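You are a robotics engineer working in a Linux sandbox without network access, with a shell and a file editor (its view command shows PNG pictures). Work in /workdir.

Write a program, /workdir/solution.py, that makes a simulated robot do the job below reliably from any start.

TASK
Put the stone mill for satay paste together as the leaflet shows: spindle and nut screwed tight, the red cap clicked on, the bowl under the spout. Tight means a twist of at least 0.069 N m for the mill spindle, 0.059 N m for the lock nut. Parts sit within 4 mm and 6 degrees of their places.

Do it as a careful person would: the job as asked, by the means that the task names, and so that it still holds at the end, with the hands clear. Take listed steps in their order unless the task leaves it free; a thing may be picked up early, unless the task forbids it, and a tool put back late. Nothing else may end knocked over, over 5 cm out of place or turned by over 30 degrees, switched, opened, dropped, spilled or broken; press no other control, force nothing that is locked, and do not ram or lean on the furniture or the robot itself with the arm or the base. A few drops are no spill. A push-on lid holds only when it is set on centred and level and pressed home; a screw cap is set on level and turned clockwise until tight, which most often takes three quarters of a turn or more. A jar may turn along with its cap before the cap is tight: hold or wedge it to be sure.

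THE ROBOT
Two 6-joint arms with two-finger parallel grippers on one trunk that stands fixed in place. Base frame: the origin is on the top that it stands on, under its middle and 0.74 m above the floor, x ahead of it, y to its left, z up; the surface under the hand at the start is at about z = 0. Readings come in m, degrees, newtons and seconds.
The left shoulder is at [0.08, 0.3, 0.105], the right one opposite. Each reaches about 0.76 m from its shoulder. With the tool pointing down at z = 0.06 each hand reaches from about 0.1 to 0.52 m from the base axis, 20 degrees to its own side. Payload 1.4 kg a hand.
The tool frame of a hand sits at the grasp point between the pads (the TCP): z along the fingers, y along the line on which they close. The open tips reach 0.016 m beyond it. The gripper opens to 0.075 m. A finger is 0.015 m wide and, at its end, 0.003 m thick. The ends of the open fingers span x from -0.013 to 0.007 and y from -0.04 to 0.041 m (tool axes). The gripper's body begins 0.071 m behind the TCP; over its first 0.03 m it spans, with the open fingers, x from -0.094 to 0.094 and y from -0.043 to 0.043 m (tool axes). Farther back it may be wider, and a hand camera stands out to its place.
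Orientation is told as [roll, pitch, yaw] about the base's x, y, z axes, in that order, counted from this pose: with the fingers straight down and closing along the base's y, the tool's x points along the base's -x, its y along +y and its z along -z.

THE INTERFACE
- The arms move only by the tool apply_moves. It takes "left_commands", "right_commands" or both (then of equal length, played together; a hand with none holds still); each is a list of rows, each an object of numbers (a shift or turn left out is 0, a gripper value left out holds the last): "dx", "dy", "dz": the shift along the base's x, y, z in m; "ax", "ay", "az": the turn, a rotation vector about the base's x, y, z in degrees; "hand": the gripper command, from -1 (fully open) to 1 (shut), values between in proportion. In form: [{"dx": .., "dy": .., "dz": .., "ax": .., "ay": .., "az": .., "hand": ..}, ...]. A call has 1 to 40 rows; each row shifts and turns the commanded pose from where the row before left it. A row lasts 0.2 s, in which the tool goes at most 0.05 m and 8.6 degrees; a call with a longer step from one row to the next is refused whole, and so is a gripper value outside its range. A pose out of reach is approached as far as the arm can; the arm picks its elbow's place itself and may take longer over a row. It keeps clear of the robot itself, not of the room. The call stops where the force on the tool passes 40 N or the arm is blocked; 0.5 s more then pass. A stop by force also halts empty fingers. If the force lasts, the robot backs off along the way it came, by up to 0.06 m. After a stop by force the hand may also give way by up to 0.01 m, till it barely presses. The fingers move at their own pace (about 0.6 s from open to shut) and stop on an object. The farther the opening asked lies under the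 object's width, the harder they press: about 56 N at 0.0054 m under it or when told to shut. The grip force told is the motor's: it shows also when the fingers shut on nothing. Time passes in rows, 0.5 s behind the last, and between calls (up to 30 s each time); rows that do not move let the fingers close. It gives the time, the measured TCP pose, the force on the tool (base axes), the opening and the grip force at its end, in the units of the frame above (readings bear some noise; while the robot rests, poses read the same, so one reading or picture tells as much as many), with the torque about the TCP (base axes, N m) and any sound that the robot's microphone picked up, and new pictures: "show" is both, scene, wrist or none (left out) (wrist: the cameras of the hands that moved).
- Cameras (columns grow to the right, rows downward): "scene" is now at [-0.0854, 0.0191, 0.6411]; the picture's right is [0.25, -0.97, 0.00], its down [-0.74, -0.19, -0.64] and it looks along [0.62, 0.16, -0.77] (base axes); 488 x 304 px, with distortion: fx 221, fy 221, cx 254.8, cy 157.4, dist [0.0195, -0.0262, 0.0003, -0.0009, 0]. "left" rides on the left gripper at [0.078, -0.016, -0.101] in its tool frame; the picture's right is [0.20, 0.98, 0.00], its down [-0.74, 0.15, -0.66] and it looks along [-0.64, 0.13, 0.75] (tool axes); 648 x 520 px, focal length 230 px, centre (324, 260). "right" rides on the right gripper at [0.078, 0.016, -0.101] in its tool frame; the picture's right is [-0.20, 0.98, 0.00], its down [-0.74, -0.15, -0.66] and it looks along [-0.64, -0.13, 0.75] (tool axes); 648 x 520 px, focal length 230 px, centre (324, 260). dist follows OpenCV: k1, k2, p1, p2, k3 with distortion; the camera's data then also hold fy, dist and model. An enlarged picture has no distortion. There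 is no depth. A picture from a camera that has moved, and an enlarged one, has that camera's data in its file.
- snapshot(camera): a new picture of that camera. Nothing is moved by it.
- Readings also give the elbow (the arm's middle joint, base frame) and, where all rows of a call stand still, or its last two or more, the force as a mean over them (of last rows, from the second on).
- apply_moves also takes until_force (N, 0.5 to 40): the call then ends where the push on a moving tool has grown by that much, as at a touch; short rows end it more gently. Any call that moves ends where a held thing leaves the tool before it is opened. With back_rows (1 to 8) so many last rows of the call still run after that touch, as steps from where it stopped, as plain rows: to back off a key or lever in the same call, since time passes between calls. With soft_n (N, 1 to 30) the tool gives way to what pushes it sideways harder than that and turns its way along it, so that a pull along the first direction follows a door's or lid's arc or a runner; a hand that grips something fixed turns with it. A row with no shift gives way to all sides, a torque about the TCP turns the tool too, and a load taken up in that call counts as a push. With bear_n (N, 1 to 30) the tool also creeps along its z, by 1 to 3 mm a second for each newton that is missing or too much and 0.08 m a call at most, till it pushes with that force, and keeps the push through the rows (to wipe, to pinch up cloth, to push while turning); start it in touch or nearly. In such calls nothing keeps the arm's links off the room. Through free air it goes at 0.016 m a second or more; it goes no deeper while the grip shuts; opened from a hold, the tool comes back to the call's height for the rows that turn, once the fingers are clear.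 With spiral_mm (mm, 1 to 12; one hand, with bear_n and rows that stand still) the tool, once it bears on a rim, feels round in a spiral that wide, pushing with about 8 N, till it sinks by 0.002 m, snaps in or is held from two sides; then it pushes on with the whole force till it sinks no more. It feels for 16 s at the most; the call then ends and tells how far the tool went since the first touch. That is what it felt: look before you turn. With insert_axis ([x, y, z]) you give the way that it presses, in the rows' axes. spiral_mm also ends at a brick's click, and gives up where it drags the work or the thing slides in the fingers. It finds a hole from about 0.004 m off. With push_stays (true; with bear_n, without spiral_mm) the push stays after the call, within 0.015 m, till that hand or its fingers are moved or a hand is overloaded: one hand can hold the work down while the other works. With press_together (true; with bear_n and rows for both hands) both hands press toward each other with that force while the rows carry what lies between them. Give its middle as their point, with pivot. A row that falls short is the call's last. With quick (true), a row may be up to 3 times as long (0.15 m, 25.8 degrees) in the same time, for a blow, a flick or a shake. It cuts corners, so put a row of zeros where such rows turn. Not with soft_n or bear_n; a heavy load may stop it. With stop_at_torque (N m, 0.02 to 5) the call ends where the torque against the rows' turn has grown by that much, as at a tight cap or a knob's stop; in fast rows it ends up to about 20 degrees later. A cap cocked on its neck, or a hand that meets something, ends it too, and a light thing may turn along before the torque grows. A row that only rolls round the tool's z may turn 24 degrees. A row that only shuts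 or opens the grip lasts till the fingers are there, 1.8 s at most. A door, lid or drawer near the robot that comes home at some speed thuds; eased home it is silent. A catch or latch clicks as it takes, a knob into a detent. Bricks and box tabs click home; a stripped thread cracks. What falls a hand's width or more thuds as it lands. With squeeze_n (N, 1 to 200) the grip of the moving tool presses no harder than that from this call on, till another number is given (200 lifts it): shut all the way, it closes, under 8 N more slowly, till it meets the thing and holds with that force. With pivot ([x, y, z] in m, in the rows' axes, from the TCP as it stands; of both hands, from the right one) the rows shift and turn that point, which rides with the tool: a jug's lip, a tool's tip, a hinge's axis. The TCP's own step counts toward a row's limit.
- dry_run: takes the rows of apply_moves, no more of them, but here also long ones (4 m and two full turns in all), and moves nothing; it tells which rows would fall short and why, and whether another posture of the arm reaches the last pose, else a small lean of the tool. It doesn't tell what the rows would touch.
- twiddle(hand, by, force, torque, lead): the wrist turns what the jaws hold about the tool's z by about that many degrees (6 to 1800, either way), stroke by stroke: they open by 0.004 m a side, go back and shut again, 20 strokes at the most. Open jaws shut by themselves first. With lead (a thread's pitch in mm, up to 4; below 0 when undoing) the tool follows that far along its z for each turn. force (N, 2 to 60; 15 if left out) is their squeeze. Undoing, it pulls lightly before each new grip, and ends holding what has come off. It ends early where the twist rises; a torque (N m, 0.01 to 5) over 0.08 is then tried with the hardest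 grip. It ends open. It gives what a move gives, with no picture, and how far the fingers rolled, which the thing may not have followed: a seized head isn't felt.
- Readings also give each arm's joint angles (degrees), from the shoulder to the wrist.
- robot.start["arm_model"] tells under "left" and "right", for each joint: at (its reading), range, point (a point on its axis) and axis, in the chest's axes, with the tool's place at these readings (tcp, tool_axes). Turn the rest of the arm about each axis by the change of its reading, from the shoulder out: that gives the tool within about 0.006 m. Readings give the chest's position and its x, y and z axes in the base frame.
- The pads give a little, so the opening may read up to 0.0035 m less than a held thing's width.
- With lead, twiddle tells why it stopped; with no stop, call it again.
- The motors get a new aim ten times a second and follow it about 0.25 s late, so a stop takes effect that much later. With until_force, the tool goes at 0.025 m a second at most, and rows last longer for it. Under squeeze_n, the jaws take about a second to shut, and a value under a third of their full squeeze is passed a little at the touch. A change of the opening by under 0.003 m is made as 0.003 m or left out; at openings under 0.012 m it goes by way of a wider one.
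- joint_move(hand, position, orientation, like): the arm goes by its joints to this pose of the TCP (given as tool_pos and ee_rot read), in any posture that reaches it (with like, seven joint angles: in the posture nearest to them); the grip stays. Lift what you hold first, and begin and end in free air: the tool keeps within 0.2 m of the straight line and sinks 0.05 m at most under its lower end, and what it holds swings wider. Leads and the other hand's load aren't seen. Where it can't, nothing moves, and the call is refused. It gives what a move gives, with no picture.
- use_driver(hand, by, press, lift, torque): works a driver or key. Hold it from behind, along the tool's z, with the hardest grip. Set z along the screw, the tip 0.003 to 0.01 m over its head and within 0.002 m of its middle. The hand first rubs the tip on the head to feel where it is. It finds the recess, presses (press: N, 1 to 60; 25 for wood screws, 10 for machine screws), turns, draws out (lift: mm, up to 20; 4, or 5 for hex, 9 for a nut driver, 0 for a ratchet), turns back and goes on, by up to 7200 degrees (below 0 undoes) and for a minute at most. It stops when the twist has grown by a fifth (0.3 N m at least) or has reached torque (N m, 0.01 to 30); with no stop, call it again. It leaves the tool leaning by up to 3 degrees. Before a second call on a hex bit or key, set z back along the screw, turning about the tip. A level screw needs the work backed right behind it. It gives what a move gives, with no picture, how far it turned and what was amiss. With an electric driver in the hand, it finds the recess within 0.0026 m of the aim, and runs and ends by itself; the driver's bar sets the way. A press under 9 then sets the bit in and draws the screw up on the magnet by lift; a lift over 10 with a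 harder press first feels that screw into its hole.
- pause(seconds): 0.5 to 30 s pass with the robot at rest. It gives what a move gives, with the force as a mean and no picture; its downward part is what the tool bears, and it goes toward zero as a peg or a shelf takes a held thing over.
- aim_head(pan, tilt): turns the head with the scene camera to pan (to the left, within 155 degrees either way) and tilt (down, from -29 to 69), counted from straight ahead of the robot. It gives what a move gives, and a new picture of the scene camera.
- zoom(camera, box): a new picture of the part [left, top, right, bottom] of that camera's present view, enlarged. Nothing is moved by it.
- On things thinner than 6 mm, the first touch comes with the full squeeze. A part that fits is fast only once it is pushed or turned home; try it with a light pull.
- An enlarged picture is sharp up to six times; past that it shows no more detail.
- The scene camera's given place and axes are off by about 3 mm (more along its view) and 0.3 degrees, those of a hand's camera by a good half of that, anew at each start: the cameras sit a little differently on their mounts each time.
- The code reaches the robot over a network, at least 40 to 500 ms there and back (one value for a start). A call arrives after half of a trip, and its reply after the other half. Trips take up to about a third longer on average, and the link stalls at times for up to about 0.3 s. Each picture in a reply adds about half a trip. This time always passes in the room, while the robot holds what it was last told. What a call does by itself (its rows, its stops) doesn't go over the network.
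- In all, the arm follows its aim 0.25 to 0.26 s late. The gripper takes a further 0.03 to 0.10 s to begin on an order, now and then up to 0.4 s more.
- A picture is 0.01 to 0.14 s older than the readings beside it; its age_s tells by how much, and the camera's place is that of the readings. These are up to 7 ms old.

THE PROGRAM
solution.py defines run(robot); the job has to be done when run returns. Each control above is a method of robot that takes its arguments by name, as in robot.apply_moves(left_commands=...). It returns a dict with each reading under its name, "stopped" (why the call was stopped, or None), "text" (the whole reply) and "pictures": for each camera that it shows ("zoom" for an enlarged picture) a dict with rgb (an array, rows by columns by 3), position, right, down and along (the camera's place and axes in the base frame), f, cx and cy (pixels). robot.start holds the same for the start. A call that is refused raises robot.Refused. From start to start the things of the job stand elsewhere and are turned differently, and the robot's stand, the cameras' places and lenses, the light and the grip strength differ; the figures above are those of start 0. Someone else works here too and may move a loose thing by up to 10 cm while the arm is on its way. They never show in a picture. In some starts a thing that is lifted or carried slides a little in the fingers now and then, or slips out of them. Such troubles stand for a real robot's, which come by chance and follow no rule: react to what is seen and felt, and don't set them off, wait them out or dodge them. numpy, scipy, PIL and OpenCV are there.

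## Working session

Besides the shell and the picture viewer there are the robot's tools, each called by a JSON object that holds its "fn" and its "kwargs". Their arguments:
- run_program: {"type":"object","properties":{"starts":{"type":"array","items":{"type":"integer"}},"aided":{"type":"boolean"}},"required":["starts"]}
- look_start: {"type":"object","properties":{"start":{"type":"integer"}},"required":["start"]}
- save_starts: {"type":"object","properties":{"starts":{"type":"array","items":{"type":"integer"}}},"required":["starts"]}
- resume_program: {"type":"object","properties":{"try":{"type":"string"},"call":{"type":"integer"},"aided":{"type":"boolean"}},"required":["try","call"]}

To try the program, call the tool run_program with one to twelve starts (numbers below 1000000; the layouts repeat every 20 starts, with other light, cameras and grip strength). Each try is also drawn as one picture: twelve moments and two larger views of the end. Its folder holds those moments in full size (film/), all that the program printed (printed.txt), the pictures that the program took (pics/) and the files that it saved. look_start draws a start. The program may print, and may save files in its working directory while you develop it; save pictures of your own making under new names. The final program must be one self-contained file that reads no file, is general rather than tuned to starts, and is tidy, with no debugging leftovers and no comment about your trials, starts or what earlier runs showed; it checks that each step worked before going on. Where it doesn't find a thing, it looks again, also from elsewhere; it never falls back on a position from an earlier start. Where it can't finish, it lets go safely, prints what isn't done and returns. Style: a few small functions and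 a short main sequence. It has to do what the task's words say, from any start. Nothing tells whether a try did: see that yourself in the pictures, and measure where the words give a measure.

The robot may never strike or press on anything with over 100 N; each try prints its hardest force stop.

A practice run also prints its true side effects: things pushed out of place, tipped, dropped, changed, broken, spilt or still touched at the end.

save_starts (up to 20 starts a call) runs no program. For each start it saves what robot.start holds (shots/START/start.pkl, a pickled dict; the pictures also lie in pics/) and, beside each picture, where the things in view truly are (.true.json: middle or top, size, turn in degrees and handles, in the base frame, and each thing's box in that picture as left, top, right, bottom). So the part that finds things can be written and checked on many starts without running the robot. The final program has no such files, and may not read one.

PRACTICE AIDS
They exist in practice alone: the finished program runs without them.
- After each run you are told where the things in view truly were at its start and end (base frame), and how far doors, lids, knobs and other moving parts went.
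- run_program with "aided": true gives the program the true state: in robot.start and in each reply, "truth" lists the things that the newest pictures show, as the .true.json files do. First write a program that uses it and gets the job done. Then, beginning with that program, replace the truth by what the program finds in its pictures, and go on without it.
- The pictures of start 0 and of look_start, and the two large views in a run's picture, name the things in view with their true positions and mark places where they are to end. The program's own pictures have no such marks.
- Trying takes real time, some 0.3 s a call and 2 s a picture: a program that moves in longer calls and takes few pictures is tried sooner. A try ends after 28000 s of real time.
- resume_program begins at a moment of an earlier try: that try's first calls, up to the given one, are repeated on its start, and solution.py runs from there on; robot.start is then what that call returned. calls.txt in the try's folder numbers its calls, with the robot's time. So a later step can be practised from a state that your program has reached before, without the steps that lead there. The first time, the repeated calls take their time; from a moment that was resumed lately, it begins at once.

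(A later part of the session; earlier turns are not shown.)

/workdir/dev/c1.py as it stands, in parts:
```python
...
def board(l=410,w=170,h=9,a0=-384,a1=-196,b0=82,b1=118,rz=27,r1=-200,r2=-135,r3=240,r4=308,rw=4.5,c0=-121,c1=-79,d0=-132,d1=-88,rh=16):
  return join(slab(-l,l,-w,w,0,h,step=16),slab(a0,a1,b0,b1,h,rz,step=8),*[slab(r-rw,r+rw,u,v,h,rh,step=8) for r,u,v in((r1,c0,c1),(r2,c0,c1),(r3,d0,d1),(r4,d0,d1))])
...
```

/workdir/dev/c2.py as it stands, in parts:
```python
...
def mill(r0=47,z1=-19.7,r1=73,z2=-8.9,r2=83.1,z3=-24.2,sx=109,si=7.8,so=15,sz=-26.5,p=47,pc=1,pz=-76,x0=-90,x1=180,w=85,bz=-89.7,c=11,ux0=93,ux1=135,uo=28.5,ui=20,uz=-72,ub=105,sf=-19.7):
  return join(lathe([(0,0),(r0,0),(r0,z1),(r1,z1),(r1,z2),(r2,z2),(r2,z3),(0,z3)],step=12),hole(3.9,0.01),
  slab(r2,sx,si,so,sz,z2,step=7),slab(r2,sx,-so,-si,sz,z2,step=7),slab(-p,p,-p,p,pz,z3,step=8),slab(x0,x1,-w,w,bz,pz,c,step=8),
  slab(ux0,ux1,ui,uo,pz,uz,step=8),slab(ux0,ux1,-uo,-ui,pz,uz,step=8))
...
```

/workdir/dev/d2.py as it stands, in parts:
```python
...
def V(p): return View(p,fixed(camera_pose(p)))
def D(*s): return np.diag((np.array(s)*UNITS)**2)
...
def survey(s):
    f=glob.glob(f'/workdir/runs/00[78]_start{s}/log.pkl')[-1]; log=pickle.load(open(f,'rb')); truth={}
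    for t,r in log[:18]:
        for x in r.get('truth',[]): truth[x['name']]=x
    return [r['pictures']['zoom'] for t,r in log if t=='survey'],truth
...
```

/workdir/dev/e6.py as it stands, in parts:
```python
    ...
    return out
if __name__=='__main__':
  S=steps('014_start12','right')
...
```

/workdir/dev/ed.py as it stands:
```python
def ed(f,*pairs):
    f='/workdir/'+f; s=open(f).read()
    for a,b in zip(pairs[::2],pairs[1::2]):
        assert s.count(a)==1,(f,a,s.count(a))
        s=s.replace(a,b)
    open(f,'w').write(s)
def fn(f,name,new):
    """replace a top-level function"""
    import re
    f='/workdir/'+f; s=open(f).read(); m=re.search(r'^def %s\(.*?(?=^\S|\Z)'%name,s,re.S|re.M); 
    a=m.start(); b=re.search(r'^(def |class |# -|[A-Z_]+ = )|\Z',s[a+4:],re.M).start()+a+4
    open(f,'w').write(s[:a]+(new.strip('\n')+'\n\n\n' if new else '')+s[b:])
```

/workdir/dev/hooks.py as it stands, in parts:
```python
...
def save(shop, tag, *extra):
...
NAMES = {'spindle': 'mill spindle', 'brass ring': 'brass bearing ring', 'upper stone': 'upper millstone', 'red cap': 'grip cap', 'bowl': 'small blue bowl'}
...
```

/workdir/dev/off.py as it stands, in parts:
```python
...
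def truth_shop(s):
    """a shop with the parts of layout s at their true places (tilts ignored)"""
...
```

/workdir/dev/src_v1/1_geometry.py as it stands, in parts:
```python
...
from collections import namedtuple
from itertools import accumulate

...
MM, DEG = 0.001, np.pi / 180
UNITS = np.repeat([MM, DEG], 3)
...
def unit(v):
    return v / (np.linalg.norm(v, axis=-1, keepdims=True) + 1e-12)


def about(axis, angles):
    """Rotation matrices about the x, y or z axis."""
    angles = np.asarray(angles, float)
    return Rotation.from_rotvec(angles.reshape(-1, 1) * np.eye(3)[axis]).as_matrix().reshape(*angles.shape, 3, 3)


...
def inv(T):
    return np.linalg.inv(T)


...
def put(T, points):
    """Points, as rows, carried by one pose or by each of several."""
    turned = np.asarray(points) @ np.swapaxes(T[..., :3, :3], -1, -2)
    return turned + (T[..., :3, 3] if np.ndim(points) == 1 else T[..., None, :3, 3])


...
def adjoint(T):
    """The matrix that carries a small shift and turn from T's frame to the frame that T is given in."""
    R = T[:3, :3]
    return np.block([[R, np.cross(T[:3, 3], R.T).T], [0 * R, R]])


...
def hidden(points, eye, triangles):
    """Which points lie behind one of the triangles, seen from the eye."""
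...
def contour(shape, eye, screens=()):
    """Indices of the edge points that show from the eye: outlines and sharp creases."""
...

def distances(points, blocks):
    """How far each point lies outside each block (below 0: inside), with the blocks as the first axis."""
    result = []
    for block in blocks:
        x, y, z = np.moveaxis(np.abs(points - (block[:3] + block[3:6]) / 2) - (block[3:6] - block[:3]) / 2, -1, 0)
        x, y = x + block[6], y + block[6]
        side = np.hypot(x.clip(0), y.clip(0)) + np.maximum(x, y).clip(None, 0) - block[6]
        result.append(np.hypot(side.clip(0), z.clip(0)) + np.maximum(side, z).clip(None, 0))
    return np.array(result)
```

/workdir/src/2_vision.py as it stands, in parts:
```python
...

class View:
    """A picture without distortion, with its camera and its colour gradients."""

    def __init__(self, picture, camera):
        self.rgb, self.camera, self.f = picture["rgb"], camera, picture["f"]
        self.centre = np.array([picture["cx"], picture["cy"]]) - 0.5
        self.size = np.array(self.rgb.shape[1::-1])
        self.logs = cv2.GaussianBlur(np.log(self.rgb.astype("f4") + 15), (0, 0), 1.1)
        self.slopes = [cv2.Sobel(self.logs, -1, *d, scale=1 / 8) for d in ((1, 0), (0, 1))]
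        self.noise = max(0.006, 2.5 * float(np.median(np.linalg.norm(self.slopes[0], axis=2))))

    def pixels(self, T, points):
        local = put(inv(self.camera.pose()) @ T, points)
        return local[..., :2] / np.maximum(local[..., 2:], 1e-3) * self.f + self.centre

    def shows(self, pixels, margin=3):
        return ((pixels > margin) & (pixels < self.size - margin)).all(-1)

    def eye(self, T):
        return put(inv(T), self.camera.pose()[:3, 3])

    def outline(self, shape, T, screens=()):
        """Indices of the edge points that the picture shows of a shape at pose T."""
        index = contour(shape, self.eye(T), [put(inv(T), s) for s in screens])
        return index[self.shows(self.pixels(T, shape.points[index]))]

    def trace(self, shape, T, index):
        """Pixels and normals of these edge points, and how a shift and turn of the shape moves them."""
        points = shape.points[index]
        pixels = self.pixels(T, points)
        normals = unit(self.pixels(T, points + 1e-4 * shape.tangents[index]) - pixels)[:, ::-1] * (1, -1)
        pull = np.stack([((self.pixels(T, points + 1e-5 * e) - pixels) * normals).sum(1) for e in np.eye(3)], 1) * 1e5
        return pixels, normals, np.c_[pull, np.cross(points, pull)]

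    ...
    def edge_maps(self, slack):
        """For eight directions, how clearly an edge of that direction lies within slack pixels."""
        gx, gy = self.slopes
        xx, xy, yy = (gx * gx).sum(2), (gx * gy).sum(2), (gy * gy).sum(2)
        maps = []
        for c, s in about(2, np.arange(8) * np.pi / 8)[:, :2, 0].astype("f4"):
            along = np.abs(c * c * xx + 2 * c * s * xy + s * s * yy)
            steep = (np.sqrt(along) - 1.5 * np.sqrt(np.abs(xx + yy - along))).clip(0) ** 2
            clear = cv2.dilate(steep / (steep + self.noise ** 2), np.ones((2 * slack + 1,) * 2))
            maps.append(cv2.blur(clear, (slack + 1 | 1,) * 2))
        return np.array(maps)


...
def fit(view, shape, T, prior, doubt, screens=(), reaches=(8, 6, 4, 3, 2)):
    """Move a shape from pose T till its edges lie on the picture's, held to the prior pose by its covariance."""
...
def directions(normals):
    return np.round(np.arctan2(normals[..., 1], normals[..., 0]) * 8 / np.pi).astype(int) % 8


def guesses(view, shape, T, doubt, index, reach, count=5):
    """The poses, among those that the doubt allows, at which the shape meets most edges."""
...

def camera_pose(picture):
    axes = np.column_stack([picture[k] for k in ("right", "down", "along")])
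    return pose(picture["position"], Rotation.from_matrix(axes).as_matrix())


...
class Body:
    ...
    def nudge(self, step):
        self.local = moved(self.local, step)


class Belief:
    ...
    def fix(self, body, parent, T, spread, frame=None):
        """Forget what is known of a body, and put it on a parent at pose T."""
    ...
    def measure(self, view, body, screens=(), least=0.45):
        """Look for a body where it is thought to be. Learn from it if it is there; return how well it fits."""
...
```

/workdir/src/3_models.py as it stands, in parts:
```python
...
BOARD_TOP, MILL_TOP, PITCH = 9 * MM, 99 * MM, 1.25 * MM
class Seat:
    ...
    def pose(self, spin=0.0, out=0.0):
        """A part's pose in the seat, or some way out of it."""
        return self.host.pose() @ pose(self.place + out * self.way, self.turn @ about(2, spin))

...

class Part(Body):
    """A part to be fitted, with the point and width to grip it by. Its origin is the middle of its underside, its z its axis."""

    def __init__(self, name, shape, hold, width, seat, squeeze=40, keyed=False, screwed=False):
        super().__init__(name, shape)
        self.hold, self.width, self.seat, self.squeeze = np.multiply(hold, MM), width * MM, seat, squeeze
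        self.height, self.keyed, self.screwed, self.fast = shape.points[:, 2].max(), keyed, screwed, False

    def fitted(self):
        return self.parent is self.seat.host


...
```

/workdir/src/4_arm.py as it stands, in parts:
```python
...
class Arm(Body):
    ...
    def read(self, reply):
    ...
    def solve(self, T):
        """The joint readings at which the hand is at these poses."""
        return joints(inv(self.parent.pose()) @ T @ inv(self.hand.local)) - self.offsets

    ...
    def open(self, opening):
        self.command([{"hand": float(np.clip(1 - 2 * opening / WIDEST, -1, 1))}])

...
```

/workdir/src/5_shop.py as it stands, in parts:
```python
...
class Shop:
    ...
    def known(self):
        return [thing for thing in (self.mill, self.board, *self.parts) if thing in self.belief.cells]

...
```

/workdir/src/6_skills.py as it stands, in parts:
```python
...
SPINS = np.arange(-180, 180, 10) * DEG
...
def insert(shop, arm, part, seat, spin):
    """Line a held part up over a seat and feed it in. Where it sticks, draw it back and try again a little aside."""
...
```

View /tmp/a.png

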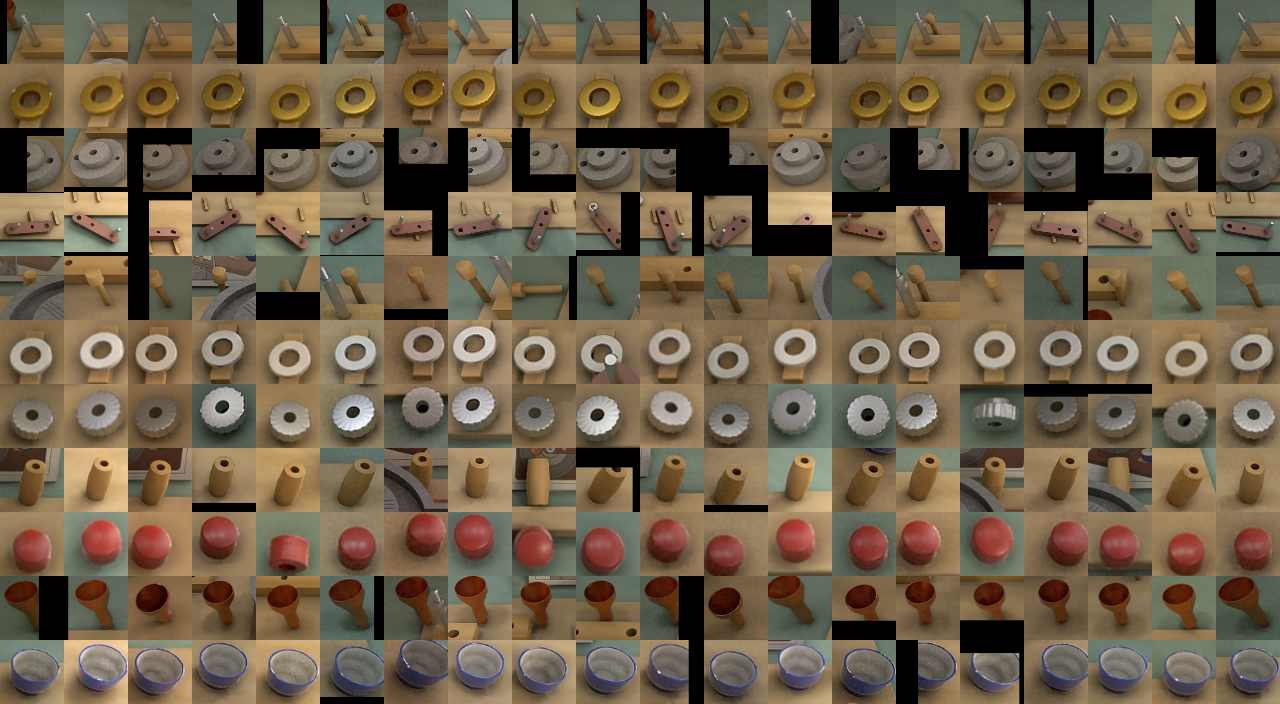

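```bash
cd /workdir; cat > dev/h2.py <<'E'
from off import *
def mosaic(tiles):
    f = min(tile["f"] for tile in tiles)
    ends = np.array([(np.outer((0, 1), tile["rgb"].shape[1::-1]) - (tile["cx"], tile["cy"])) * f / tile["f"] for tile in tiles])
    centre = -ends[:, 0].min(0)
    rgb = np.full((*(ends[:, 1].max(0) + centre)[::-1].astype(int), 3), tiles[0]["rgb"].mean(), "u1")
    for tile, (corner, _) in zip(tiles, ends):
        scale = f / tile["f"]
        cv2.warpAffine(tile["rgb"], np.c_[np.eye(2) * scale, corner + centre + (scale - 1) / 2], rgb.shape[1::-1], rgb, borderMode=cv2.BORDER_TRANSPARENT)
    return dict(tiles[0], rgb=rgb, f=f, cx=centre[0], cy=centre[1])
def skin(shape, eye, screens=(), count=30):
    area = (-np.linalg.det(shape.triangles - eye)).clip(0).cumsum()
    points = shape.triangles[np.searchsorted(area, (np.arange(count) + 0.5) / count * area[-1])].mean(1)
    return points[~hidden(points, eye, np.concatenate([shape.triangles, *screens]))]
if __name__=='__main__':
  C={}
  for s in range(20):
    shop,t=truth_shop(s); m=mosaic(survey(s)[0]); v=V(m)
    if s in(8,): Image.fromarray(cv2.resize(m['rgb'],None,fx=.68,fy=.68,interpolation=cv2.INTER_AREA)).save('/tmp/a.png'); print(m['rgb'].shape)
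    def col(T,pts):
        u=v.pixels(T,pts); u=u[v.shows(u)].round().astype(int); return v.logs[u[:,1],u[:,0]]
    wood=np.median(col(shop.board.pose(),np.mgrid[-.38:.38:20j,-.15:.15:8j,.009:.01:1j].reshape(3,-1).T),0)
    C.setdefault('wood',[]).append(wood)
    for p in [shop.mill]+shop.parts:
        if p not in shop.belief.cells or t.get(NAMES.get(p.name,p.name),{'tilt':0})['tilt']>20: continue
        scr=[put(o.pose(),o.shape.triangles) for o in shop.known() if o is not p]
        d=D(4,4,2,3,3,3); T=p.pose(); idx=v.outline(p.shape,T,scr)
        if len(idx)<20: continue
        f=max([fit(v,p.shape,g,T,d,scr) for g in [T]+guesses(v,p.shape,T,d,idx,14)],key=lambda f:f.score)
        pts=skin(p.shape,v.eye(f.pose),[put(inv(f.pose),x) for x in scr])
        if len(pts)>8: C.setdefault(p.name,[]).append(np.r_[col(f.pose,pts).mean(0)-wood,f.score,np.median(col(f.pose,pts),0)-wood])
  M=np.array([[1/3,1/3,1/3],[1,-1,0],[0,-1,1]])
  for k,x in C.items():
    x=np.array(x); c=x[:,:3]@M.T; print('%-13s'%k,len(x),np.median(c,0),c.std(0),c.min(0),c.max(0), np.sort(x[:,3])[[0,1,2,len(x)//2]] if k!='wood' else '')
E
time python3 dev/h2.py
```

```text
(830, 1869, 3)
wood          20 [ 4.67  0.21 -0.3 ] [0.09 0.03 0.03] [ 4.54  0.15 -0.38] [ 4.85  0.27 -0.23] 
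mill          20 [-0.56  0.03  0.16] [0.05 0.01 0.02] [-0.65  0.    0.12] [-0.44  0.05  0.2 ] [0.76 0.81 0.83 0.85]
spindle       20 [-0.27 -0.06  0.03] [0.04 0.01 0.02] [-0.37 -0.08 -0.01] [-0.19 -0.04  0.09] [0.6  0.61 0.61 0.66]
brass ring    20 [-0.43  0.09 -0.6 ] [0.09 0.01 0.03] [-0.58  0.07 -0.64] [-0.21  0.12 -0.51] [0.8  0.81 0.82 0.86]
upper stone   20 [-0.18 -0.13  0.18] [0.04 0.01 0.02] [-0.29 -0.15  0.14] [-0.13 -0.1   0.21] [0.73 0.75 0.75 0.78]
crank arm     20 [-0.39  0.12  0.1 ] [0.12 0.04 0.04] [-0.56  0.05  0.06] [-0.12  0.21  0.21] [0.48 0.49 0.51 0.78]
drive peg     18 [-0.39  0.08 -0.22] [0.1  0.03 0.03] [-0.51  0.02 -0.26] [-0.16  0.11 -0.16] [0.65 0.69 0.7  0.9 ]
white washer  20 [ 0.34 -0.14  0.2 ] [0.05 0.01 0.02] [ 0.21 -0.16  0.16] [ 0.4  -0.12  0.22] [0.7  0.79 0.79 0.82]
lock nut      19 [ 0.03 -0.14  0.2 ] [0.18 0.03 0.04] [-0.33 -0.23  0.12] [ 0.32 -0.11  0.3 ] [0.64 0.67 0.68 0.77]
crank grip    18 [-0.36  0.11 -0.25] [0.08 0.02 0.03] [-0.5   0.05 -0.27] [-0.2   0.14 -0.16] [0.77 0.81 0.83 0.9 ]
red cap       18 [-0.42  0.52  0.12] [0.07 0.04 0.04] [-0.55  0.45  0.09] [-0.31  0.6   0.2 ] [0.77 0.77 0.78 0.81]
feed hopper   20 [-1.03  0.55 -0.21] [0.04 0.06 0.08] [-1.11  0.42 -0.37] [-0.95  0.62 -0.04] [0.74 0.83 0.87 0.91]
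bowl          20 [-0.2  -0.15  0.31] [0.07 0.01 0.02] [-0.34 -0.17  0.27] [-0.06 -0.11  0.36] [0.65 0.66 0.66 0.71]
real	1m19.024s
user	2m1.013s
sys	0m4.746s
```

View /tmp/a.png

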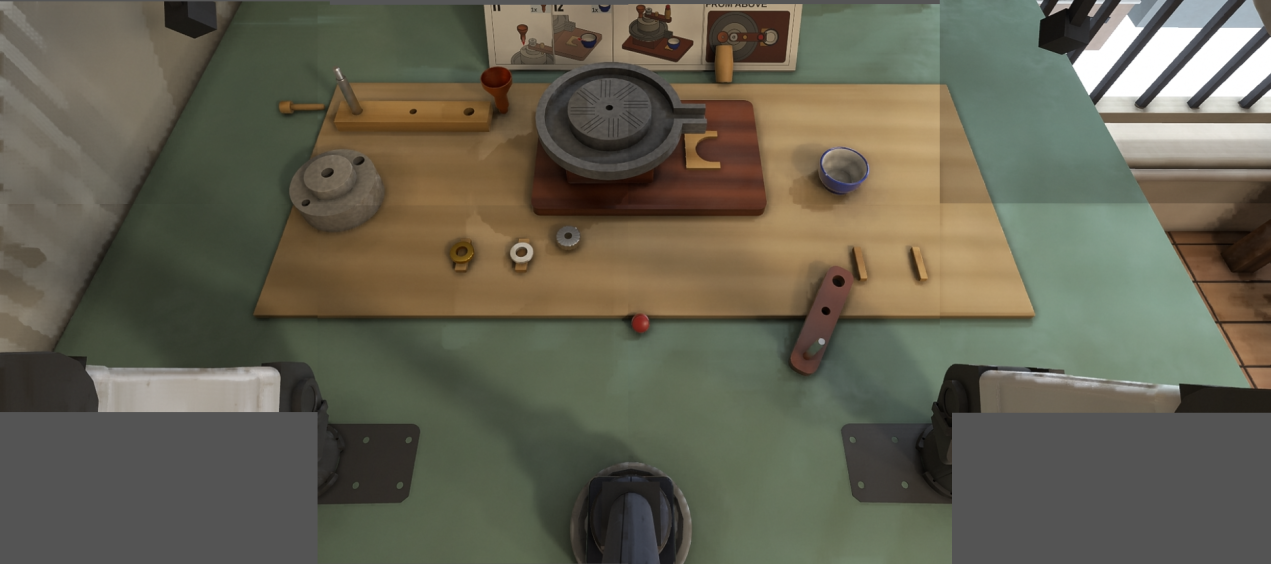

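```bash
cd /workdir; python3 - <<'E'
import sys; sys.path.insert(0,'dev')
from ed import *
ed('src/1_geometry.py','''def distances(points, blocks):''','''def skin(shape, eye, screens=(), count=30):
    """Points spread over the side of a shape that shows from the eye."""
    area = (-np.linalg.det(shape.triangles - eye)).clip(0).cumsum()
    points = shape.triangles[np.searchsorted(area, (np.arange(count) + 0.5) / count * area[-1])].mean(1)
    return points[~hidden(points, eye, np.concatenate([shape.triangles, *screens]))]


def distances(points, blocks):''')
ed('src/2_vision.py','''    def outline(self, shape, T, screens=()):''','''    def ray(self, pixel):
        return self.camera.pose()[:3, :3] @ unit(np.r_[pixel - self.centre, self.f])

    def tints(self, T, points):
        """The brightness, redness and blueness at those of the points that the picture shows."""
        pixels = self.pixels(T, points)
        u, v = pixels[self.shows(pixels)].round().astype(int).T
        return self.logs[v, u] @ TINT

    def wipe(self, shape, T, screens=()):
        """Take out the edges that a shape accounts for."""
        index = self.outline(shape, T, screens)
        ends = [self.pixels(T, shape.points[index] + way * shape.tangents[index]) for way in (-4 * MM, 4 * MM)]
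        for slope in self.slopes:
            cv2.polylines(slope, np.stack(ends, 1).round().astype("i4"), False, (0, 0, 0), 4)

    def outline(self, shape, T, screens=()):''',
'''class View:
''','''TINT = np.array([[1 / 3, 1, 0], [1 / 3, -1, -1], [1 / 3, 0, 1]], "f4")


class View:
''',
'''def camera_pose(picture):''','''def mosaic(tiles):
    """One picture from enlarged parts of the same view."""
    f = min(tile["f"] for tile in tiles)
    boxes = np.array([(np.outer((0, 1), tile["rgb"].shape[1::-1]) - (tile["cx"], tile["cy"])) * f / tile["f"] for tile in tiles])
    centre = -boxes[:, 0].min(0)
    rgb = np.full((*(boxes[:, 1].max(0) + centre)[::-1].astype(int), 3), tiles[0]["rgb"].mean(), "u1")
    for tile, corner in zip(tiles, boxes[:, 0] + centre):
        scale = f / tile["f"]
        cv2.warpAffine(tile["rgb"], np.c_[scale * np.eye(2), corner + (scale - 1) / 2], rgb.shape[1::-1], rgb, borderMode=cv2.BORDER_TRANSPARENT)
    return {"rgb": rgb, "f": f, "cx": centre[0], "cy": centre[1]}


def camera_pose(picture):''')
ed('src/3_models.py','''class Part(Body):''','''# Colours as they compare with the board's: the logarithms of brightness, red over green and blue over green.
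TINTS = {"spindle": (-0.25, -0.06, 0.05), "brass ring": (-0.4, 0.09, -0.6), "upper stone": (-0.2, -0.13, 0.18), "crank arm": (-0.4, 0.13, 0.1),
         "drive peg": (-0.3, 0.08, -0.22), "white washer": (0.35, -0.14, 0.2), "lock nut": (0, -0.15, 0.2), "crank grip": (-0.3, 0.1, -0.23),
         "red cap": (-0.4, 0.52, 0.12), "feed hopper": (-0.8, 0.5, -0.2), "bowl": (-0.2, -0.15, 0.33)}


class Part(Body):''')
E
cat > src/7_find.py <<'E'
# ---------------------------------------------------------------- finding things

def orientations(tilts, step, keyed):
    """Orientations at these tilts, about a step apart; a keyed thing's differ in their spin as well."""
    return np.concatenate([about(2, np.arange(0, 360, step / (keyed or abs(np.sin(tilt * DEG)) + 1e-3)) * DEG) @ about(0, tilt * DEG) for tilt in tilts])


def middle(shape):
    return (shape.points.min(0) + shape.points.max(0)) / 2


def off_colour(view, part, tints):
    """A penalty for colours that are not the part's."""
    tint = np.array(TINTS[part.name])
    slack = np.array((0.3, 0.05, 0.06)) + 0.2 * np.abs(tint)
    return 0.07 * np.log1p((((tints - view.camera.wood - tint) / slack) ** 2).sum(-1) ** 2 / 2)


def scan(view, thing, turns, height, within):
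    """Poses of a thing in these orientations, resting at about this height, at which it meets many edges: the best first."""
    shape, eye, stride = thing.shape, view.camera.pose()[:3, 3], 1 + int(view.f > 500)
    half, centre = int(0.07 * view.f / stride), middle(shape)
    maps = view.edge_maps(stride + 1)[:, ::stride, ::stride]
    maps = np.array([np.pad(m - 0.5 * cv2.blur(m, (15, 15)), 2 * half) for m in maps])
    tints = np.pad(view.logs[::stride, ::stride] @ TINT, ((2 * half,) * 2, (2 * half,) * 2, (0, 0)))
    hope = maps.max(0) > 0.3
    if thing.name in TINTS:
        hope &= cv2.erode(off_colour(view, thing, cv2.blur(tints, (3, 3))), np.ones((7, 7))) < 0.08

    def placed(pixel, turn):
        ray, level = view.ray(pixel), height - ((shape.points - centre) @ turn[2]).min()
        return pose(eye + ray * (level - eye[2]) / min(ray[2], -0.01) - turn @ centre, turn)

    def mean(layers, pixels):
        origins = ((pixels / stride).round().astype(int) + half).clip(0, view.size // stride + 2 * half)
        return sum(layer[v:v + 2 * half, u:u + 2 * half] for layer, (u, v) in zip(layers, origins)) / len(origins)

    found = []
    for cell in np.mgrid[half:view.size[0] / stride + half:2 * half, half:view.size[1] / stride + half:2 * half].reshape(2, -1).T.astype(int):
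        near = hope[cell[1] + half:cell[1] + 3 * half, cell[0] + half:cell[0] + 3 * half]
        for turn in turns if near.sum() > 10 and within(placed(cell * stride, turns[0])[:3, 3]) else ():
            T = placed(cell * stride, turn)
            index = contour(shape, view.eye(T))
            pixels, normals, _ = view.trace(shape, T, index[::1 + len(index) // 90])
            votes = mean([maps[d] for d in directions(normals)], pixels)
            if thing.name in TINTS:
                votes -= off_colour(view, thing, mean(repeat(tints), view.pixels(T, skin(shape, view.eye(T), count=16))))
            v, u = np.unravel_index(votes.argmax(), votes.shape)
            found.append((votes.max(), placed((cell + (u, v) - half) * stride, turn)))
    return [T for _, T in sorted(found, key=lambda pair: -pair[0])]


def rested(shop, view, part, T):
    """The pose at which a part lies on something and looks as it does at pose T; None if there is no room for it."""
    ray = unit(put(T, middle(part.shape)) - view.camera.pose()[:3, 3])
    poses = pose(np.arange(40, -80, -1.5)[:, None] * MM * ray) @ T
    points = put(poses, part.shape.points[::1 + len(part.shape.points) // 100])
    room = points[..., 2].min(1)
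    for thing in shop.known():
        if thing is not part:
            room = np.minimum(room, distances(put(inv(thing.pose()), points), thing.shape.blocks).min((0, 2)))
    return poses[np.argmax(room > -1 * MM)] if room.max() > -1 * MM else None


def judge(shop, view, part, T, spread):
    """Fit a part to a view from a pose. Returns how well it agrees in outline and colour, and the pose."""
    screens, frame = shop.screens(view, part), adjoint(pose(middle(part.shape)))
    for _ in range(2):
        best = fit(view, part.shape, T, T, frame @ np.diag((spread * UNITS) ** 2) @ frame.T, screens)
        T = best.pose
    tints = view.tints(T, skin(part.shape, view.eye(T), [put(inv(T), screen) for screen in screens]))
    if len(tints) < 8 or not best.count:
        return 0.0, T
    return best.score - off_colour(view, part, tints.mean(0)) - 0.2 * (1 - best.count / len(contour(part.shape, view.eye(T)))), T
E
sed -i 's/from itertools import accumulate/from itertools import accumulate, repeat/' src/1_geometry.py
cat > dev/h3.py <<'E'
from off import *
import cProfile
def wood(view,shop):
    view.camera.wood=np.median(view.tints(shop.board.pose(),np.mgrid[-.38:.38:20j,-.15:.15:8j,.009:.01:1j].reshape(3,-1).T),0)
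def inside(p): return 0.03<p[0]<0.68 and abs(p[1])<0.7
for s in map(int,sys.argv[1:]):
    shop,t=truth_shop(s); pics=survey(s)[0]; v=View(mosaic(pics),shop.head); shop.neck.local=camera_pose(pics[0])
    for a in shop.arms: a.q=a.solve(a.rest); a.nudge(np.zeros(6))
    truthp={p:p.pose() for p in shop.parts if p in shop.belief.cells}
    for p in truthp: del shop.belief.cells[p]
    shop.measure(v,shop.mill); shop.measure(v,shop.board); wood(v,shop)
    for b in (shop.mill,shop.board): v.wipe(b.shape,b.pose(),shop.screens(v,b))
    out=[]
    for p in shop.parts:
        t0=time.time(); G=scan(v,p,orientations([0],10 if p is shop.crank else 360,p.keyed),.007,inside); t1=time.time()
        R=[judge(shop,v,p,T,np.array([5,5,3,8,8,8*p.keyed+.1])) for T in G[:6]]
        err=[np.linalg.norm(put(T,middle(p.shape))-put(truthp[p],middle(p.shape)))/MM if p in truthp else 999 for _,T in R]
        good=[(sc,i) for i,((sc,_),e) in enumerate(zip(R,err)) if e<15]; bad=[sc for (sc,_),e in zip(R,err) if e>=15]
        out.append('%s %s/%.2f'%(p.name.split()[-1],'%.2f#%d'%max(good) if good else '--',max(bad+[0])))
        if len(sys.argv)==2: print(p.name,len(G),'%.1f %.1f'%(t1-t0,time.time()-t1))
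    print(s,*out,flush=True)
E
time python3 dev/h3.py 8
```

```text
spindle 44 0.3 0.1
brass ring 2 0.2 0.0
upper stone 52 0.3 0.1
crank arm 864 1.6 0.1
drive peg 18 0.3 0.1
white washer 45 0.3 0.1
lock nut 52 0.3 0.1
crank grip 16 0.3 0.1
red cap 3 0.3 0.0
feed hopper 6 0.3 0.1
bowl 44 0.3 0.1
8 spindle 0.61#0/0.37 ring 0.62#0/0.13 stone 0.63#0/0.35 arm 0.67#0/0.46 peg --/0.52 washer 0.66#0/0.54 nut 0.78#0/0.54 grip 0.62#1/0.52 cap 0.72#0/0.34 hopper 0.78#0/0.15 bowl 0.72#0/0.41
real	0m7.292s
user	0m7.846s
sys	0m0.602s
```

```bash
cd /workdir; export OMP_NUM_THREADS=1 OPENBLAS_NUM_THREADS=1; (python3 dev/h3.py 0 1 2 3 4 5 6 7 8 9 > /tmp/o1 &  python3 dev/h3.py 10 11 12 13 14 15 16 17 18 19 > /tmp/o2; wait); cat /tmp/o1 /tmp/o2 | sed 's/0\././g'
```

```text
0 spindle .58#1/.40 ring .57#0/.00 stone .68#0/.36 arm .53#0/.41 peg --/.38 washer .54#0/.56 nut .80#0/.49 grip .81#0/.38 cap .80#0/.32 hopper .90#0/.00 bowl .59#0/.43
1 spindle .50#0/.35 ring .51#0/.00 stone .68#0/.36 arm .71#1/.36 peg .59#0/.44 washer .59#0/.47 nut .78#0/.55 grip .76#0/.37 cap .75#1/.00 hopper .83#0/.00 bowl .70#0/.48
2 spindle .61#0/.48 ring .55#0/.00 stone .67#0/.37 arm .84#0/.37 peg .94#0/.52 washer .49#0/.60 nut .81#0/.58 grip .85#0/.49 cap .84#0/.42 hopper .57#0/.00 bowl .63#0/.44
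3 spindle .62#0/.44 ring .55#0/.00 stone .72#0/.38 arm .52#0/.42 peg --/.41 washer .61#0/.40 nut .56#3/.57 grip .93#0/.38 cap .78#1/.00 hopper .88#0/.26 bowl .72#0/.43
4 spindle .55#0/.35 ring .55#0/.00 stone .73#1/.42 arm .83#0/.41 peg --/.43 washer .51#0/.65 nut .77#0/.57 grip .82#0/.51 cap .62#0/.30 hopper .79#0/.00 bowl .70#1/.43
5 spindle .57#0/.38 ring .59#0/.00 stone .67#0/.41 arm .76#0/.39 peg .78#0/.35 washer .60#0/.51 nut .80#1/.55 grip .81#0/.43 cap .86#0/.32 hopper .90#0/.00 bowl .70#0/.41
6 spindle .55#0/.29 ring .48#0/.00 stone .63#0/.31 arm --/.54 peg .84#0/.37 washer .54#0/.62 nut .52#0/.53 grip .78#2/.51 cap .83#0/.31 hopper .87#0/.03 bowl .63#0/.37
7 spindle .59#5/.36 ring .62#0/.00 stone .78#0/.41 arm .72#0/.40 peg .87#0/.50 washer .60#0/.60 nut .81#1/.58 grip .92#0/.26 cap .87#1/.22 hopper .80#0/.17 bowl .78#0/.41
8 spindle .61#0/.37 ring .62#0/.13 stone .63#0/.35 arm .67#0/.46 peg --/.52 washer .66#0/.54 nut .78#0/.54 grip .62#1/.52 cap .72#0/.34 hopper .78#0/.15 bowl .72#0/.41
9 spindle .56#0/.44 ring .56#0/.00 stone .73#0/.40 arm .74#0/.40 peg .93#0/.41 washer .63#0/.62 nut .77#3/.57 grip .89#0/.51 cap .76#0/.29 hopper .75#0/.00 bowl .67#0/.50
10 spindle .56#0/.33 ring .56#0/.00 stone .60#0/.36 arm .75#0/.40 peg .49#0/.39 washer .58#0/.46 nut .73#1/.54 grip .88#0/.40 cap .67#0/.34 hopper .86#0/.00 bowl .66#0/.40
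11 spindle .50#0/.39 ring .53#0/.00 stone .60#0/.35 arm .68#0/.42 peg .79#0/.43 washer .51#0/.56 nut .77#0/.53 grip .85#0/.36 cap .81#0/.30 hopper .71#0/.03 bowl .70#0/.38
12 spindle .54#0/.41 ring .63#0/.00 stone .62#0/.33 arm .74#0/.38 peg .80#0/.42 washer .54#0/.45 nut .69#1/.63 grip .87#0/.36 cap .80#0/.00 hopper .92#0/.00 bowl .64#1/.41
13 spindle .35#0/.33 ring .54#0/.28 stone .69#0/.40 arm .79#0/.47 peg .90#0/.44 washer .54#0/.57 nut --/.66 grip .93#0/.42 cap .81#0/.32 hopper .87#0/.01 bowl .64#0/.47
14 spindle .61#0/.47 ring .59#0/.00 stone .68#0/.40 arm .70#1/.38 peg .79#3/.42 washer .56#0/.57 nut .81#0/.65 grip .90#0/.57 cap .84#0/.00 hopper .82#0/.00 bowl .68#0/.40
15 spindle .52#0/.33 ring .58#0/.00 stone .69#0/.36 arm .78#0/.37 peg .86#0/.35 washer .53#0/.63 nut --/.57 grip .79#1/.47 cap .76#0/.26 hopper .82#0/.27 bowl .73#0/.43
16 spindle .49#0/.35 ring .57#0/.00 stone .70#0/.37 arm .72#0/.40 peg .93#0/.37 washer .62#0/.47 nut .80#2/.59 grip .90#0/.38 cap .79#0/.21 hopper .90#0/.12 bowl .71#0/.41
17 spindle .59#0/.37 ring .54#0/.00 stone .71#0/.37 arm .77#1/.42 peg .55#0/.39 washer .64#0/.45 nut --/.56 grip .47#5/.43 cap .68#0/.22 hopper .90#0/.00 bowl .58#0/.43
18 spindle .50#0/.37 ring .56#0/.00 stone .74#0/.40 arm .76#0/.46 peg .91#0/.37 washer .56#0/.56 nut .53#1/.57 grip .90#1/.33 cap .82#0/.30 hopper .80#0/.00 bowl .64#2/.44
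19 spindle .50#0/.34 ring .66#0/.00 stone .64#1/.38 arm .73#0/.42 peg .88#0/.39 washer .60#0/.52 nut .83#1/.55 grip .87#0/.37 cap .75#0/.31 hopper .91#0/.00 bowl .64#0/.37
```

```bash
cd /workdir; python3 - <<'E'
import sys; sys.path.insert(0,'dev')
from ed import *
ed('src/2_vision.py','''        """Take out the edges that a shape accounts for."""''','''        """Leave the edges that a shape accounts for out of all further searches."""''',
'''        for slope in self.slopes:
            cv2.polylines(slope, np.stack(ends, 1).round().astype("i4"), False, (0, 0, 0), 4)
''','''        cv2.polylines(self.open, np.stack(ends, 1).round().astype("i4"), False, 0, 4)
''',
'''        self.size = np.array(self.rgb.shape[1::-1])
''','''        self.size, self.open = np.array(self.rgb.shape[1::-1]), np.ones(self.rgb.shape[:2], "u1")
''',
'''        return index[self.shows(self.pixels(T, shape.points[index]))]
''','''        pixels = self.pixels(T, shape.points[index])
        u, v = pixels.round().clip(0, self.size - 1).astype(int).T
        return index[self.shows(pixels) & (self.open[v, u] > 0)]
''',
'cv2.dilate(steep / (steep + self.noise ** 2),','cv2.dilate(self.open * steep / (steep + self.noise ** 2),')
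s=open('src/7_find.py').read()
s=s.replace('''        for turn in turns if''','''        best = []
        for turn in turns if''').replace('''            found.append((votes.max(), placed((cell + (u, v) - half) * stride, turn)))
''','''            best.append((votes.max(), placed((cell + (u, v) - half) * stride, turn)))
        found += sorted(best, key=first)[-5:]
''').replace('sorted(found, key=lambda pair: -pair[0])]','sorted(found, key=first, reverse=True)]').replace('''        if thing is not part:
            room''','''        if thing is not part and (thing.parent or thing not in shop.parts):
            room''')
s=s.replace('''def orientations(''','''first = itemgetter(0)
TILTS = (0, 25, 50, 75, 95, 180)


def orientations(''',1)
s+='''

def twins(shop, part, T):
    """A pose and those that look much like it: end over end, or for the stone turned on the spot."""
    turns = about(2, SPINS) if part is shop.stone else about(2 if part.keyed else 0, (0, np.pi))
    return T @ pose(middle(part.shape), turns) @ pose(-middle(part.shape))


def discover(shop, view, parts, tilts, least):
    """Search a view for these parts at these tilts, and take the clearest matches first."""
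    def on_table(place):
        return place[0] > 0.03 and (np.abs(put(inv(shop.board.pose()), place)[:2] - (0, -0.1)) < (0.62, 0.36)).all()

    def on_mill(place):
        return np.linalg.norm(place - shop.mill.pose()[:3, 3]) < 0.13

    matches, spread = [], np.array((5, 5, 4, 8, 8, 8))
    for part in parts:
        turns = orientations(tilts, 10, True) if part is shop.crank else orientations(tilts, 20, False)
        starts = scan(view, part, turns, 7 * MM, on_table)[:25] + scan(view, part, turns, MILL_TOP, on_mill)[:6]
        matches += [(*judge(shop, view, part, T, spread), part) for T in starts]
    for score, T, part in sorted(matches, key=first, reverse=True):
        if score > least and part not in shop.known():
            again, T = max((judge(shop, view, part, twin, spread) for twin in twins(shop, part, T)), key=first)
            T = rested(shop, view, part, T)
            if again > max(least, score - 0.1) and T is not None:
                shop.belief.fix(part, None, T, (10, 10, 5, 5, 5, 5), pose(put(T, middle(part.shape))))
                shop.measure(view, part)
                say('FOUND', part.name, '%.2f %.2f' % (score, again), put(part.pose(), middle(part.shape)) / MM, 'tilt %.0f' % (np.arccos(part.pose()[2, 2]) / DEG))
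                view.wipe(part.shape, part.pose(), shop.screens(view, part))
'''
open('src/7_find.py','w').write(s)
ed('src/1_geometry.py','from itertools import accumulate, repeat\n','from itertools import accumulate, repeat\nfrom operator import itemgetter\n')
E
cat > dev/h4.py <<'E'
from off import *
LOG={}
def say(*a):
    if a[0]=='FOUND': LOG[a[1]]=a[2]
def wood(view,shop):
    view.camera.wood=np.median(view.tints(shop.board.pose(),np.mgrid[-.38:.38:20j,-.15:.15:8j,.009:.01:1j].reshape(3,-1).T),0)
def setup(s):
    shop,t=truth_shop(s); pics=survey(s)[0]; v=View(mosaic(pics),shop.head); shop.neck.local=camera_pose(pics[0])
    for a in shop.arms: a.q=a.solve(a.rest); a.nudge(np.zeros(6))
    for p in shop.parts: shop.belief.cells.pop(p,None)
    shop.measure(v,shop.mill); shop.measure(v,shop.board); wood(v,shop)
    for b in (shop.mill,shop.board): v.wipe(b.shape,b.pose(),shop.screens(v,b))
    return shop,t,v
def report(s,shop,t,t0):
    out=[]
    for p in shop.parts:
        x=t.get(NAMES.get(p.name,p.name)); n=p.name.split()[-1]
        if p not in shop.known(): out.append(n+':LOST'); continue
        e=np.linalg.norm(put(p.pose(),middle(p.shape))-x['centre'])/MM if x else -1; tilt=np.arccos(p.pose()[2,2])/DEG
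        if p.name in('crank grip','brass ring','white washer'): tilt=min(tilt,180-tilt)
        dy=(np.arctan2(*p.pose()[1::-1,0])/DEG-x['yaw']+180)%360-180 if p.keyed and x else 0
        if e>7 or e<0 or abs(tilt-x['tilt'])>9 or abs(dy)>5 or float(LOG[p.name][:4])<.55: out.append('%s:%s e%.0f t%.0f/%s y%.0f'%(n,LOG[p.name][:4],e,tilt,x and x['tilt'],dy))
    print(s,'%.0fs'%(time.time()-t0),*out,flush=True)
if __name__=='__main__':
  for s in map(int,sys.argv[1:]):
    shop,t,v=setup(s); t0=time.time()
    discover(shop,v,shop.parts,[0],.62)
    discover(shop,v,[p for p in shop.parts if p not in shop.known()],TILTS,.45)
    report(s,shop,t,t0)
E
cat > par.sh <<'E'
#!/bin/sh
export OMP_NUM_THREADS=1 OPENBLAS_NUM_THREADS=1; (python3 $1 0 1 2 3 4 5 6 7 8 9 > /tmp/o1 2>&1 &  python3 $1 10 11 12 13 14 15 16 17 18 19 > /tmp/o2 2>&1; wait); cat /tmp/o1 /tmp/o2 | sed 's/\b0\././g'
E
chmod +x par.sh; ./par.sh dev/h4.py
```

```text
Traceback (most recent call last):
  File "/workdir/dev/h4.py", line 27, in <module>
    discover(shop,v,shop.parts,[0],.62)
    ~~~~~~~~^^^^^^^^^^^^^^^^^^^^^^^^^^^
  File "/workdir/src/7_find.py", line 109, in discover
    say('FOUND', part.name, '%.2f %.2f' % (score, again), put(part.pose(), middle(part.shape)) / MM, 'tilt %.0f' % (np.arccos(part.pose()[2, 2]) / DEG))
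    ^^^
NameError: name 'say' is not defined
Traceback (most recent call last):
  File "/workdir/dev/h4.py", line 27, in <module>
    discover(shop,v,shop.parts,[0],.62)
    ~~~~~~~~^^^^^^^^^^^^^^^^^^^^^^^^^^^
  File "/workdir/src/7_find.py", line 109, in discover
    say('FOUND', part.name, '%.2f %.2f' % (score, again), put(part.pose(), middle(part.shape)) / MM, 'tilt %.0f' % (np.arccos(part.pose()[2, 2]) / DEG))
    ^^^
NameError: name 'say' is not defined
```

```bash
cd /workdir; sed -i 's/^def wood(view,shop):/import d2; d2.say=say\ndef wood(view,shop):/' dev/h4.py; ./par.sh dev/h4.py
```

```text
0 42s spindle:.71 e27 t10/0 y0 arm:.64 e29 t170/17 y-176 peg:.61 e37 t40/0 y0 nut:.81 e1 t11/0 y0 bowl:.62 e394 t107/0 y0
1 23s spindle:.65 e288 t50/0 y0
2 23s spindle:.67 e23 t1/0 y0 bowl:.58 e325 t107/0 y0
3 26s spindle:.63 e26 t10/0 y0 peg:.86 e46 t48/0 y0 nut:.67 e461 t96/0 y0
4 19s spindle:.63 e26 t174/0 y0 cap:.63 e2 t2/89 y0
5 24s spindle:.58 e23 t7/0 y0
6 39s spindle:.60 e24 t9/0 y0 nut:.73 e2 t24/13 y0
7 22s spindle:.63 e339 t49/0 y0 peg:.92 e14 t1/0 y0
8 27s spindle:.65 e23 t172/0 y0 peg:.81 e22 t53/84 y0 cap:.87 e0 t23/36 y0
9 16s spindle:.64 e25 t1/0 y0
10 26s spindle:.62 e23 t10/0 y0 stone:.78 e9 t180/0 y108 peg:.64 e8 t106/0 y0 cap:.65 e3 t28/0 y0
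11 29s spindle:.63 e506 t53/0 y0 stone:.76 e11 t179/0 y-165
12 23s spindle:.62 e294 t50/0 y0
13 24s spindle:.63 e24 t174/0 y0 nut:.66 e613 t17/0 y0
14 16s spindle:.63 e22 t6/0 y0
15 30s spindle:.61 e193 t48/0 y0 nut:.69 e401 t95/90 y0 cap:.75 e2 t9/0 y0
16 23s spindle:.55 e29 t0/0 y0
17 37s spindle:.65 e296 t130/0 y0 grip:.57 e22 t87/47 y0 bowl:.60 e405 t107/0 y0
18 23s spindle:.54 e22 t14/0 y0
19 24s spindle:.60 e335 t130/0 y0 peg:.90 e16 t1/0 y0
```

```bash
cd /workdir; cat > dev/h5.py <<'E'
from h4 import *
def crop(v,p,T,text,n=210):
    v.open[:]=1; px=v.pixels(T,p.shape.points); c=(px.min(0)+px.max(0))/2; r=np.ptp(px,axis=0).max()*.6+14; k=n/2/r
    im=cv2.warpAffine((255*(v.rgb/255)**.8).astype('u1'),np.array([[k,0,n/2-c[0]*k],[0,k,n/2-c[1]*k]]),(n,n),flags=cv2.INTER_CUBIC)
    for u in (v.pixels(T,p.shape.points[v.outline(p.shape,T)])-c)*k+n/2: cv2.circle(im,tuple(int(x*16) for x in u),10,(0,255,0),-1,cv2.LINE_AA,4)
    cv2.putText(im,text,(3,14),0,.5,(255,255,0),1,cv2.LINE_AA); return im
if __name__=='__main__':
  ims=[]
  for a in sys.argv[1:]:
    s,*names=a.split(','); shop,t,v=setup(int(s))
    discover(shop,v,shop.parts,[0],.62)
    discover(shop,v,[p for p in shop.parts if p not in shop.known()],TILTS,.45)
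    for n in names:
        p=[p for p in shop.parts if p.name.endswith(n)][0]
        if p in shop.known(): ims.append(crop(v,p,p.pose(),'%s %s %s'%(s,n,LOG[p.name])))
  tile(ims,6)
E
python3 dev/h5.py 0,spindle,arm,peg,bowl 1,spindle 3,peg,nut 4,cap,spindle 7,peg 8,peg 10,stone,peg,cap 13,nut 15,nut,spindle 17,grip
```

```text
(no output)
```

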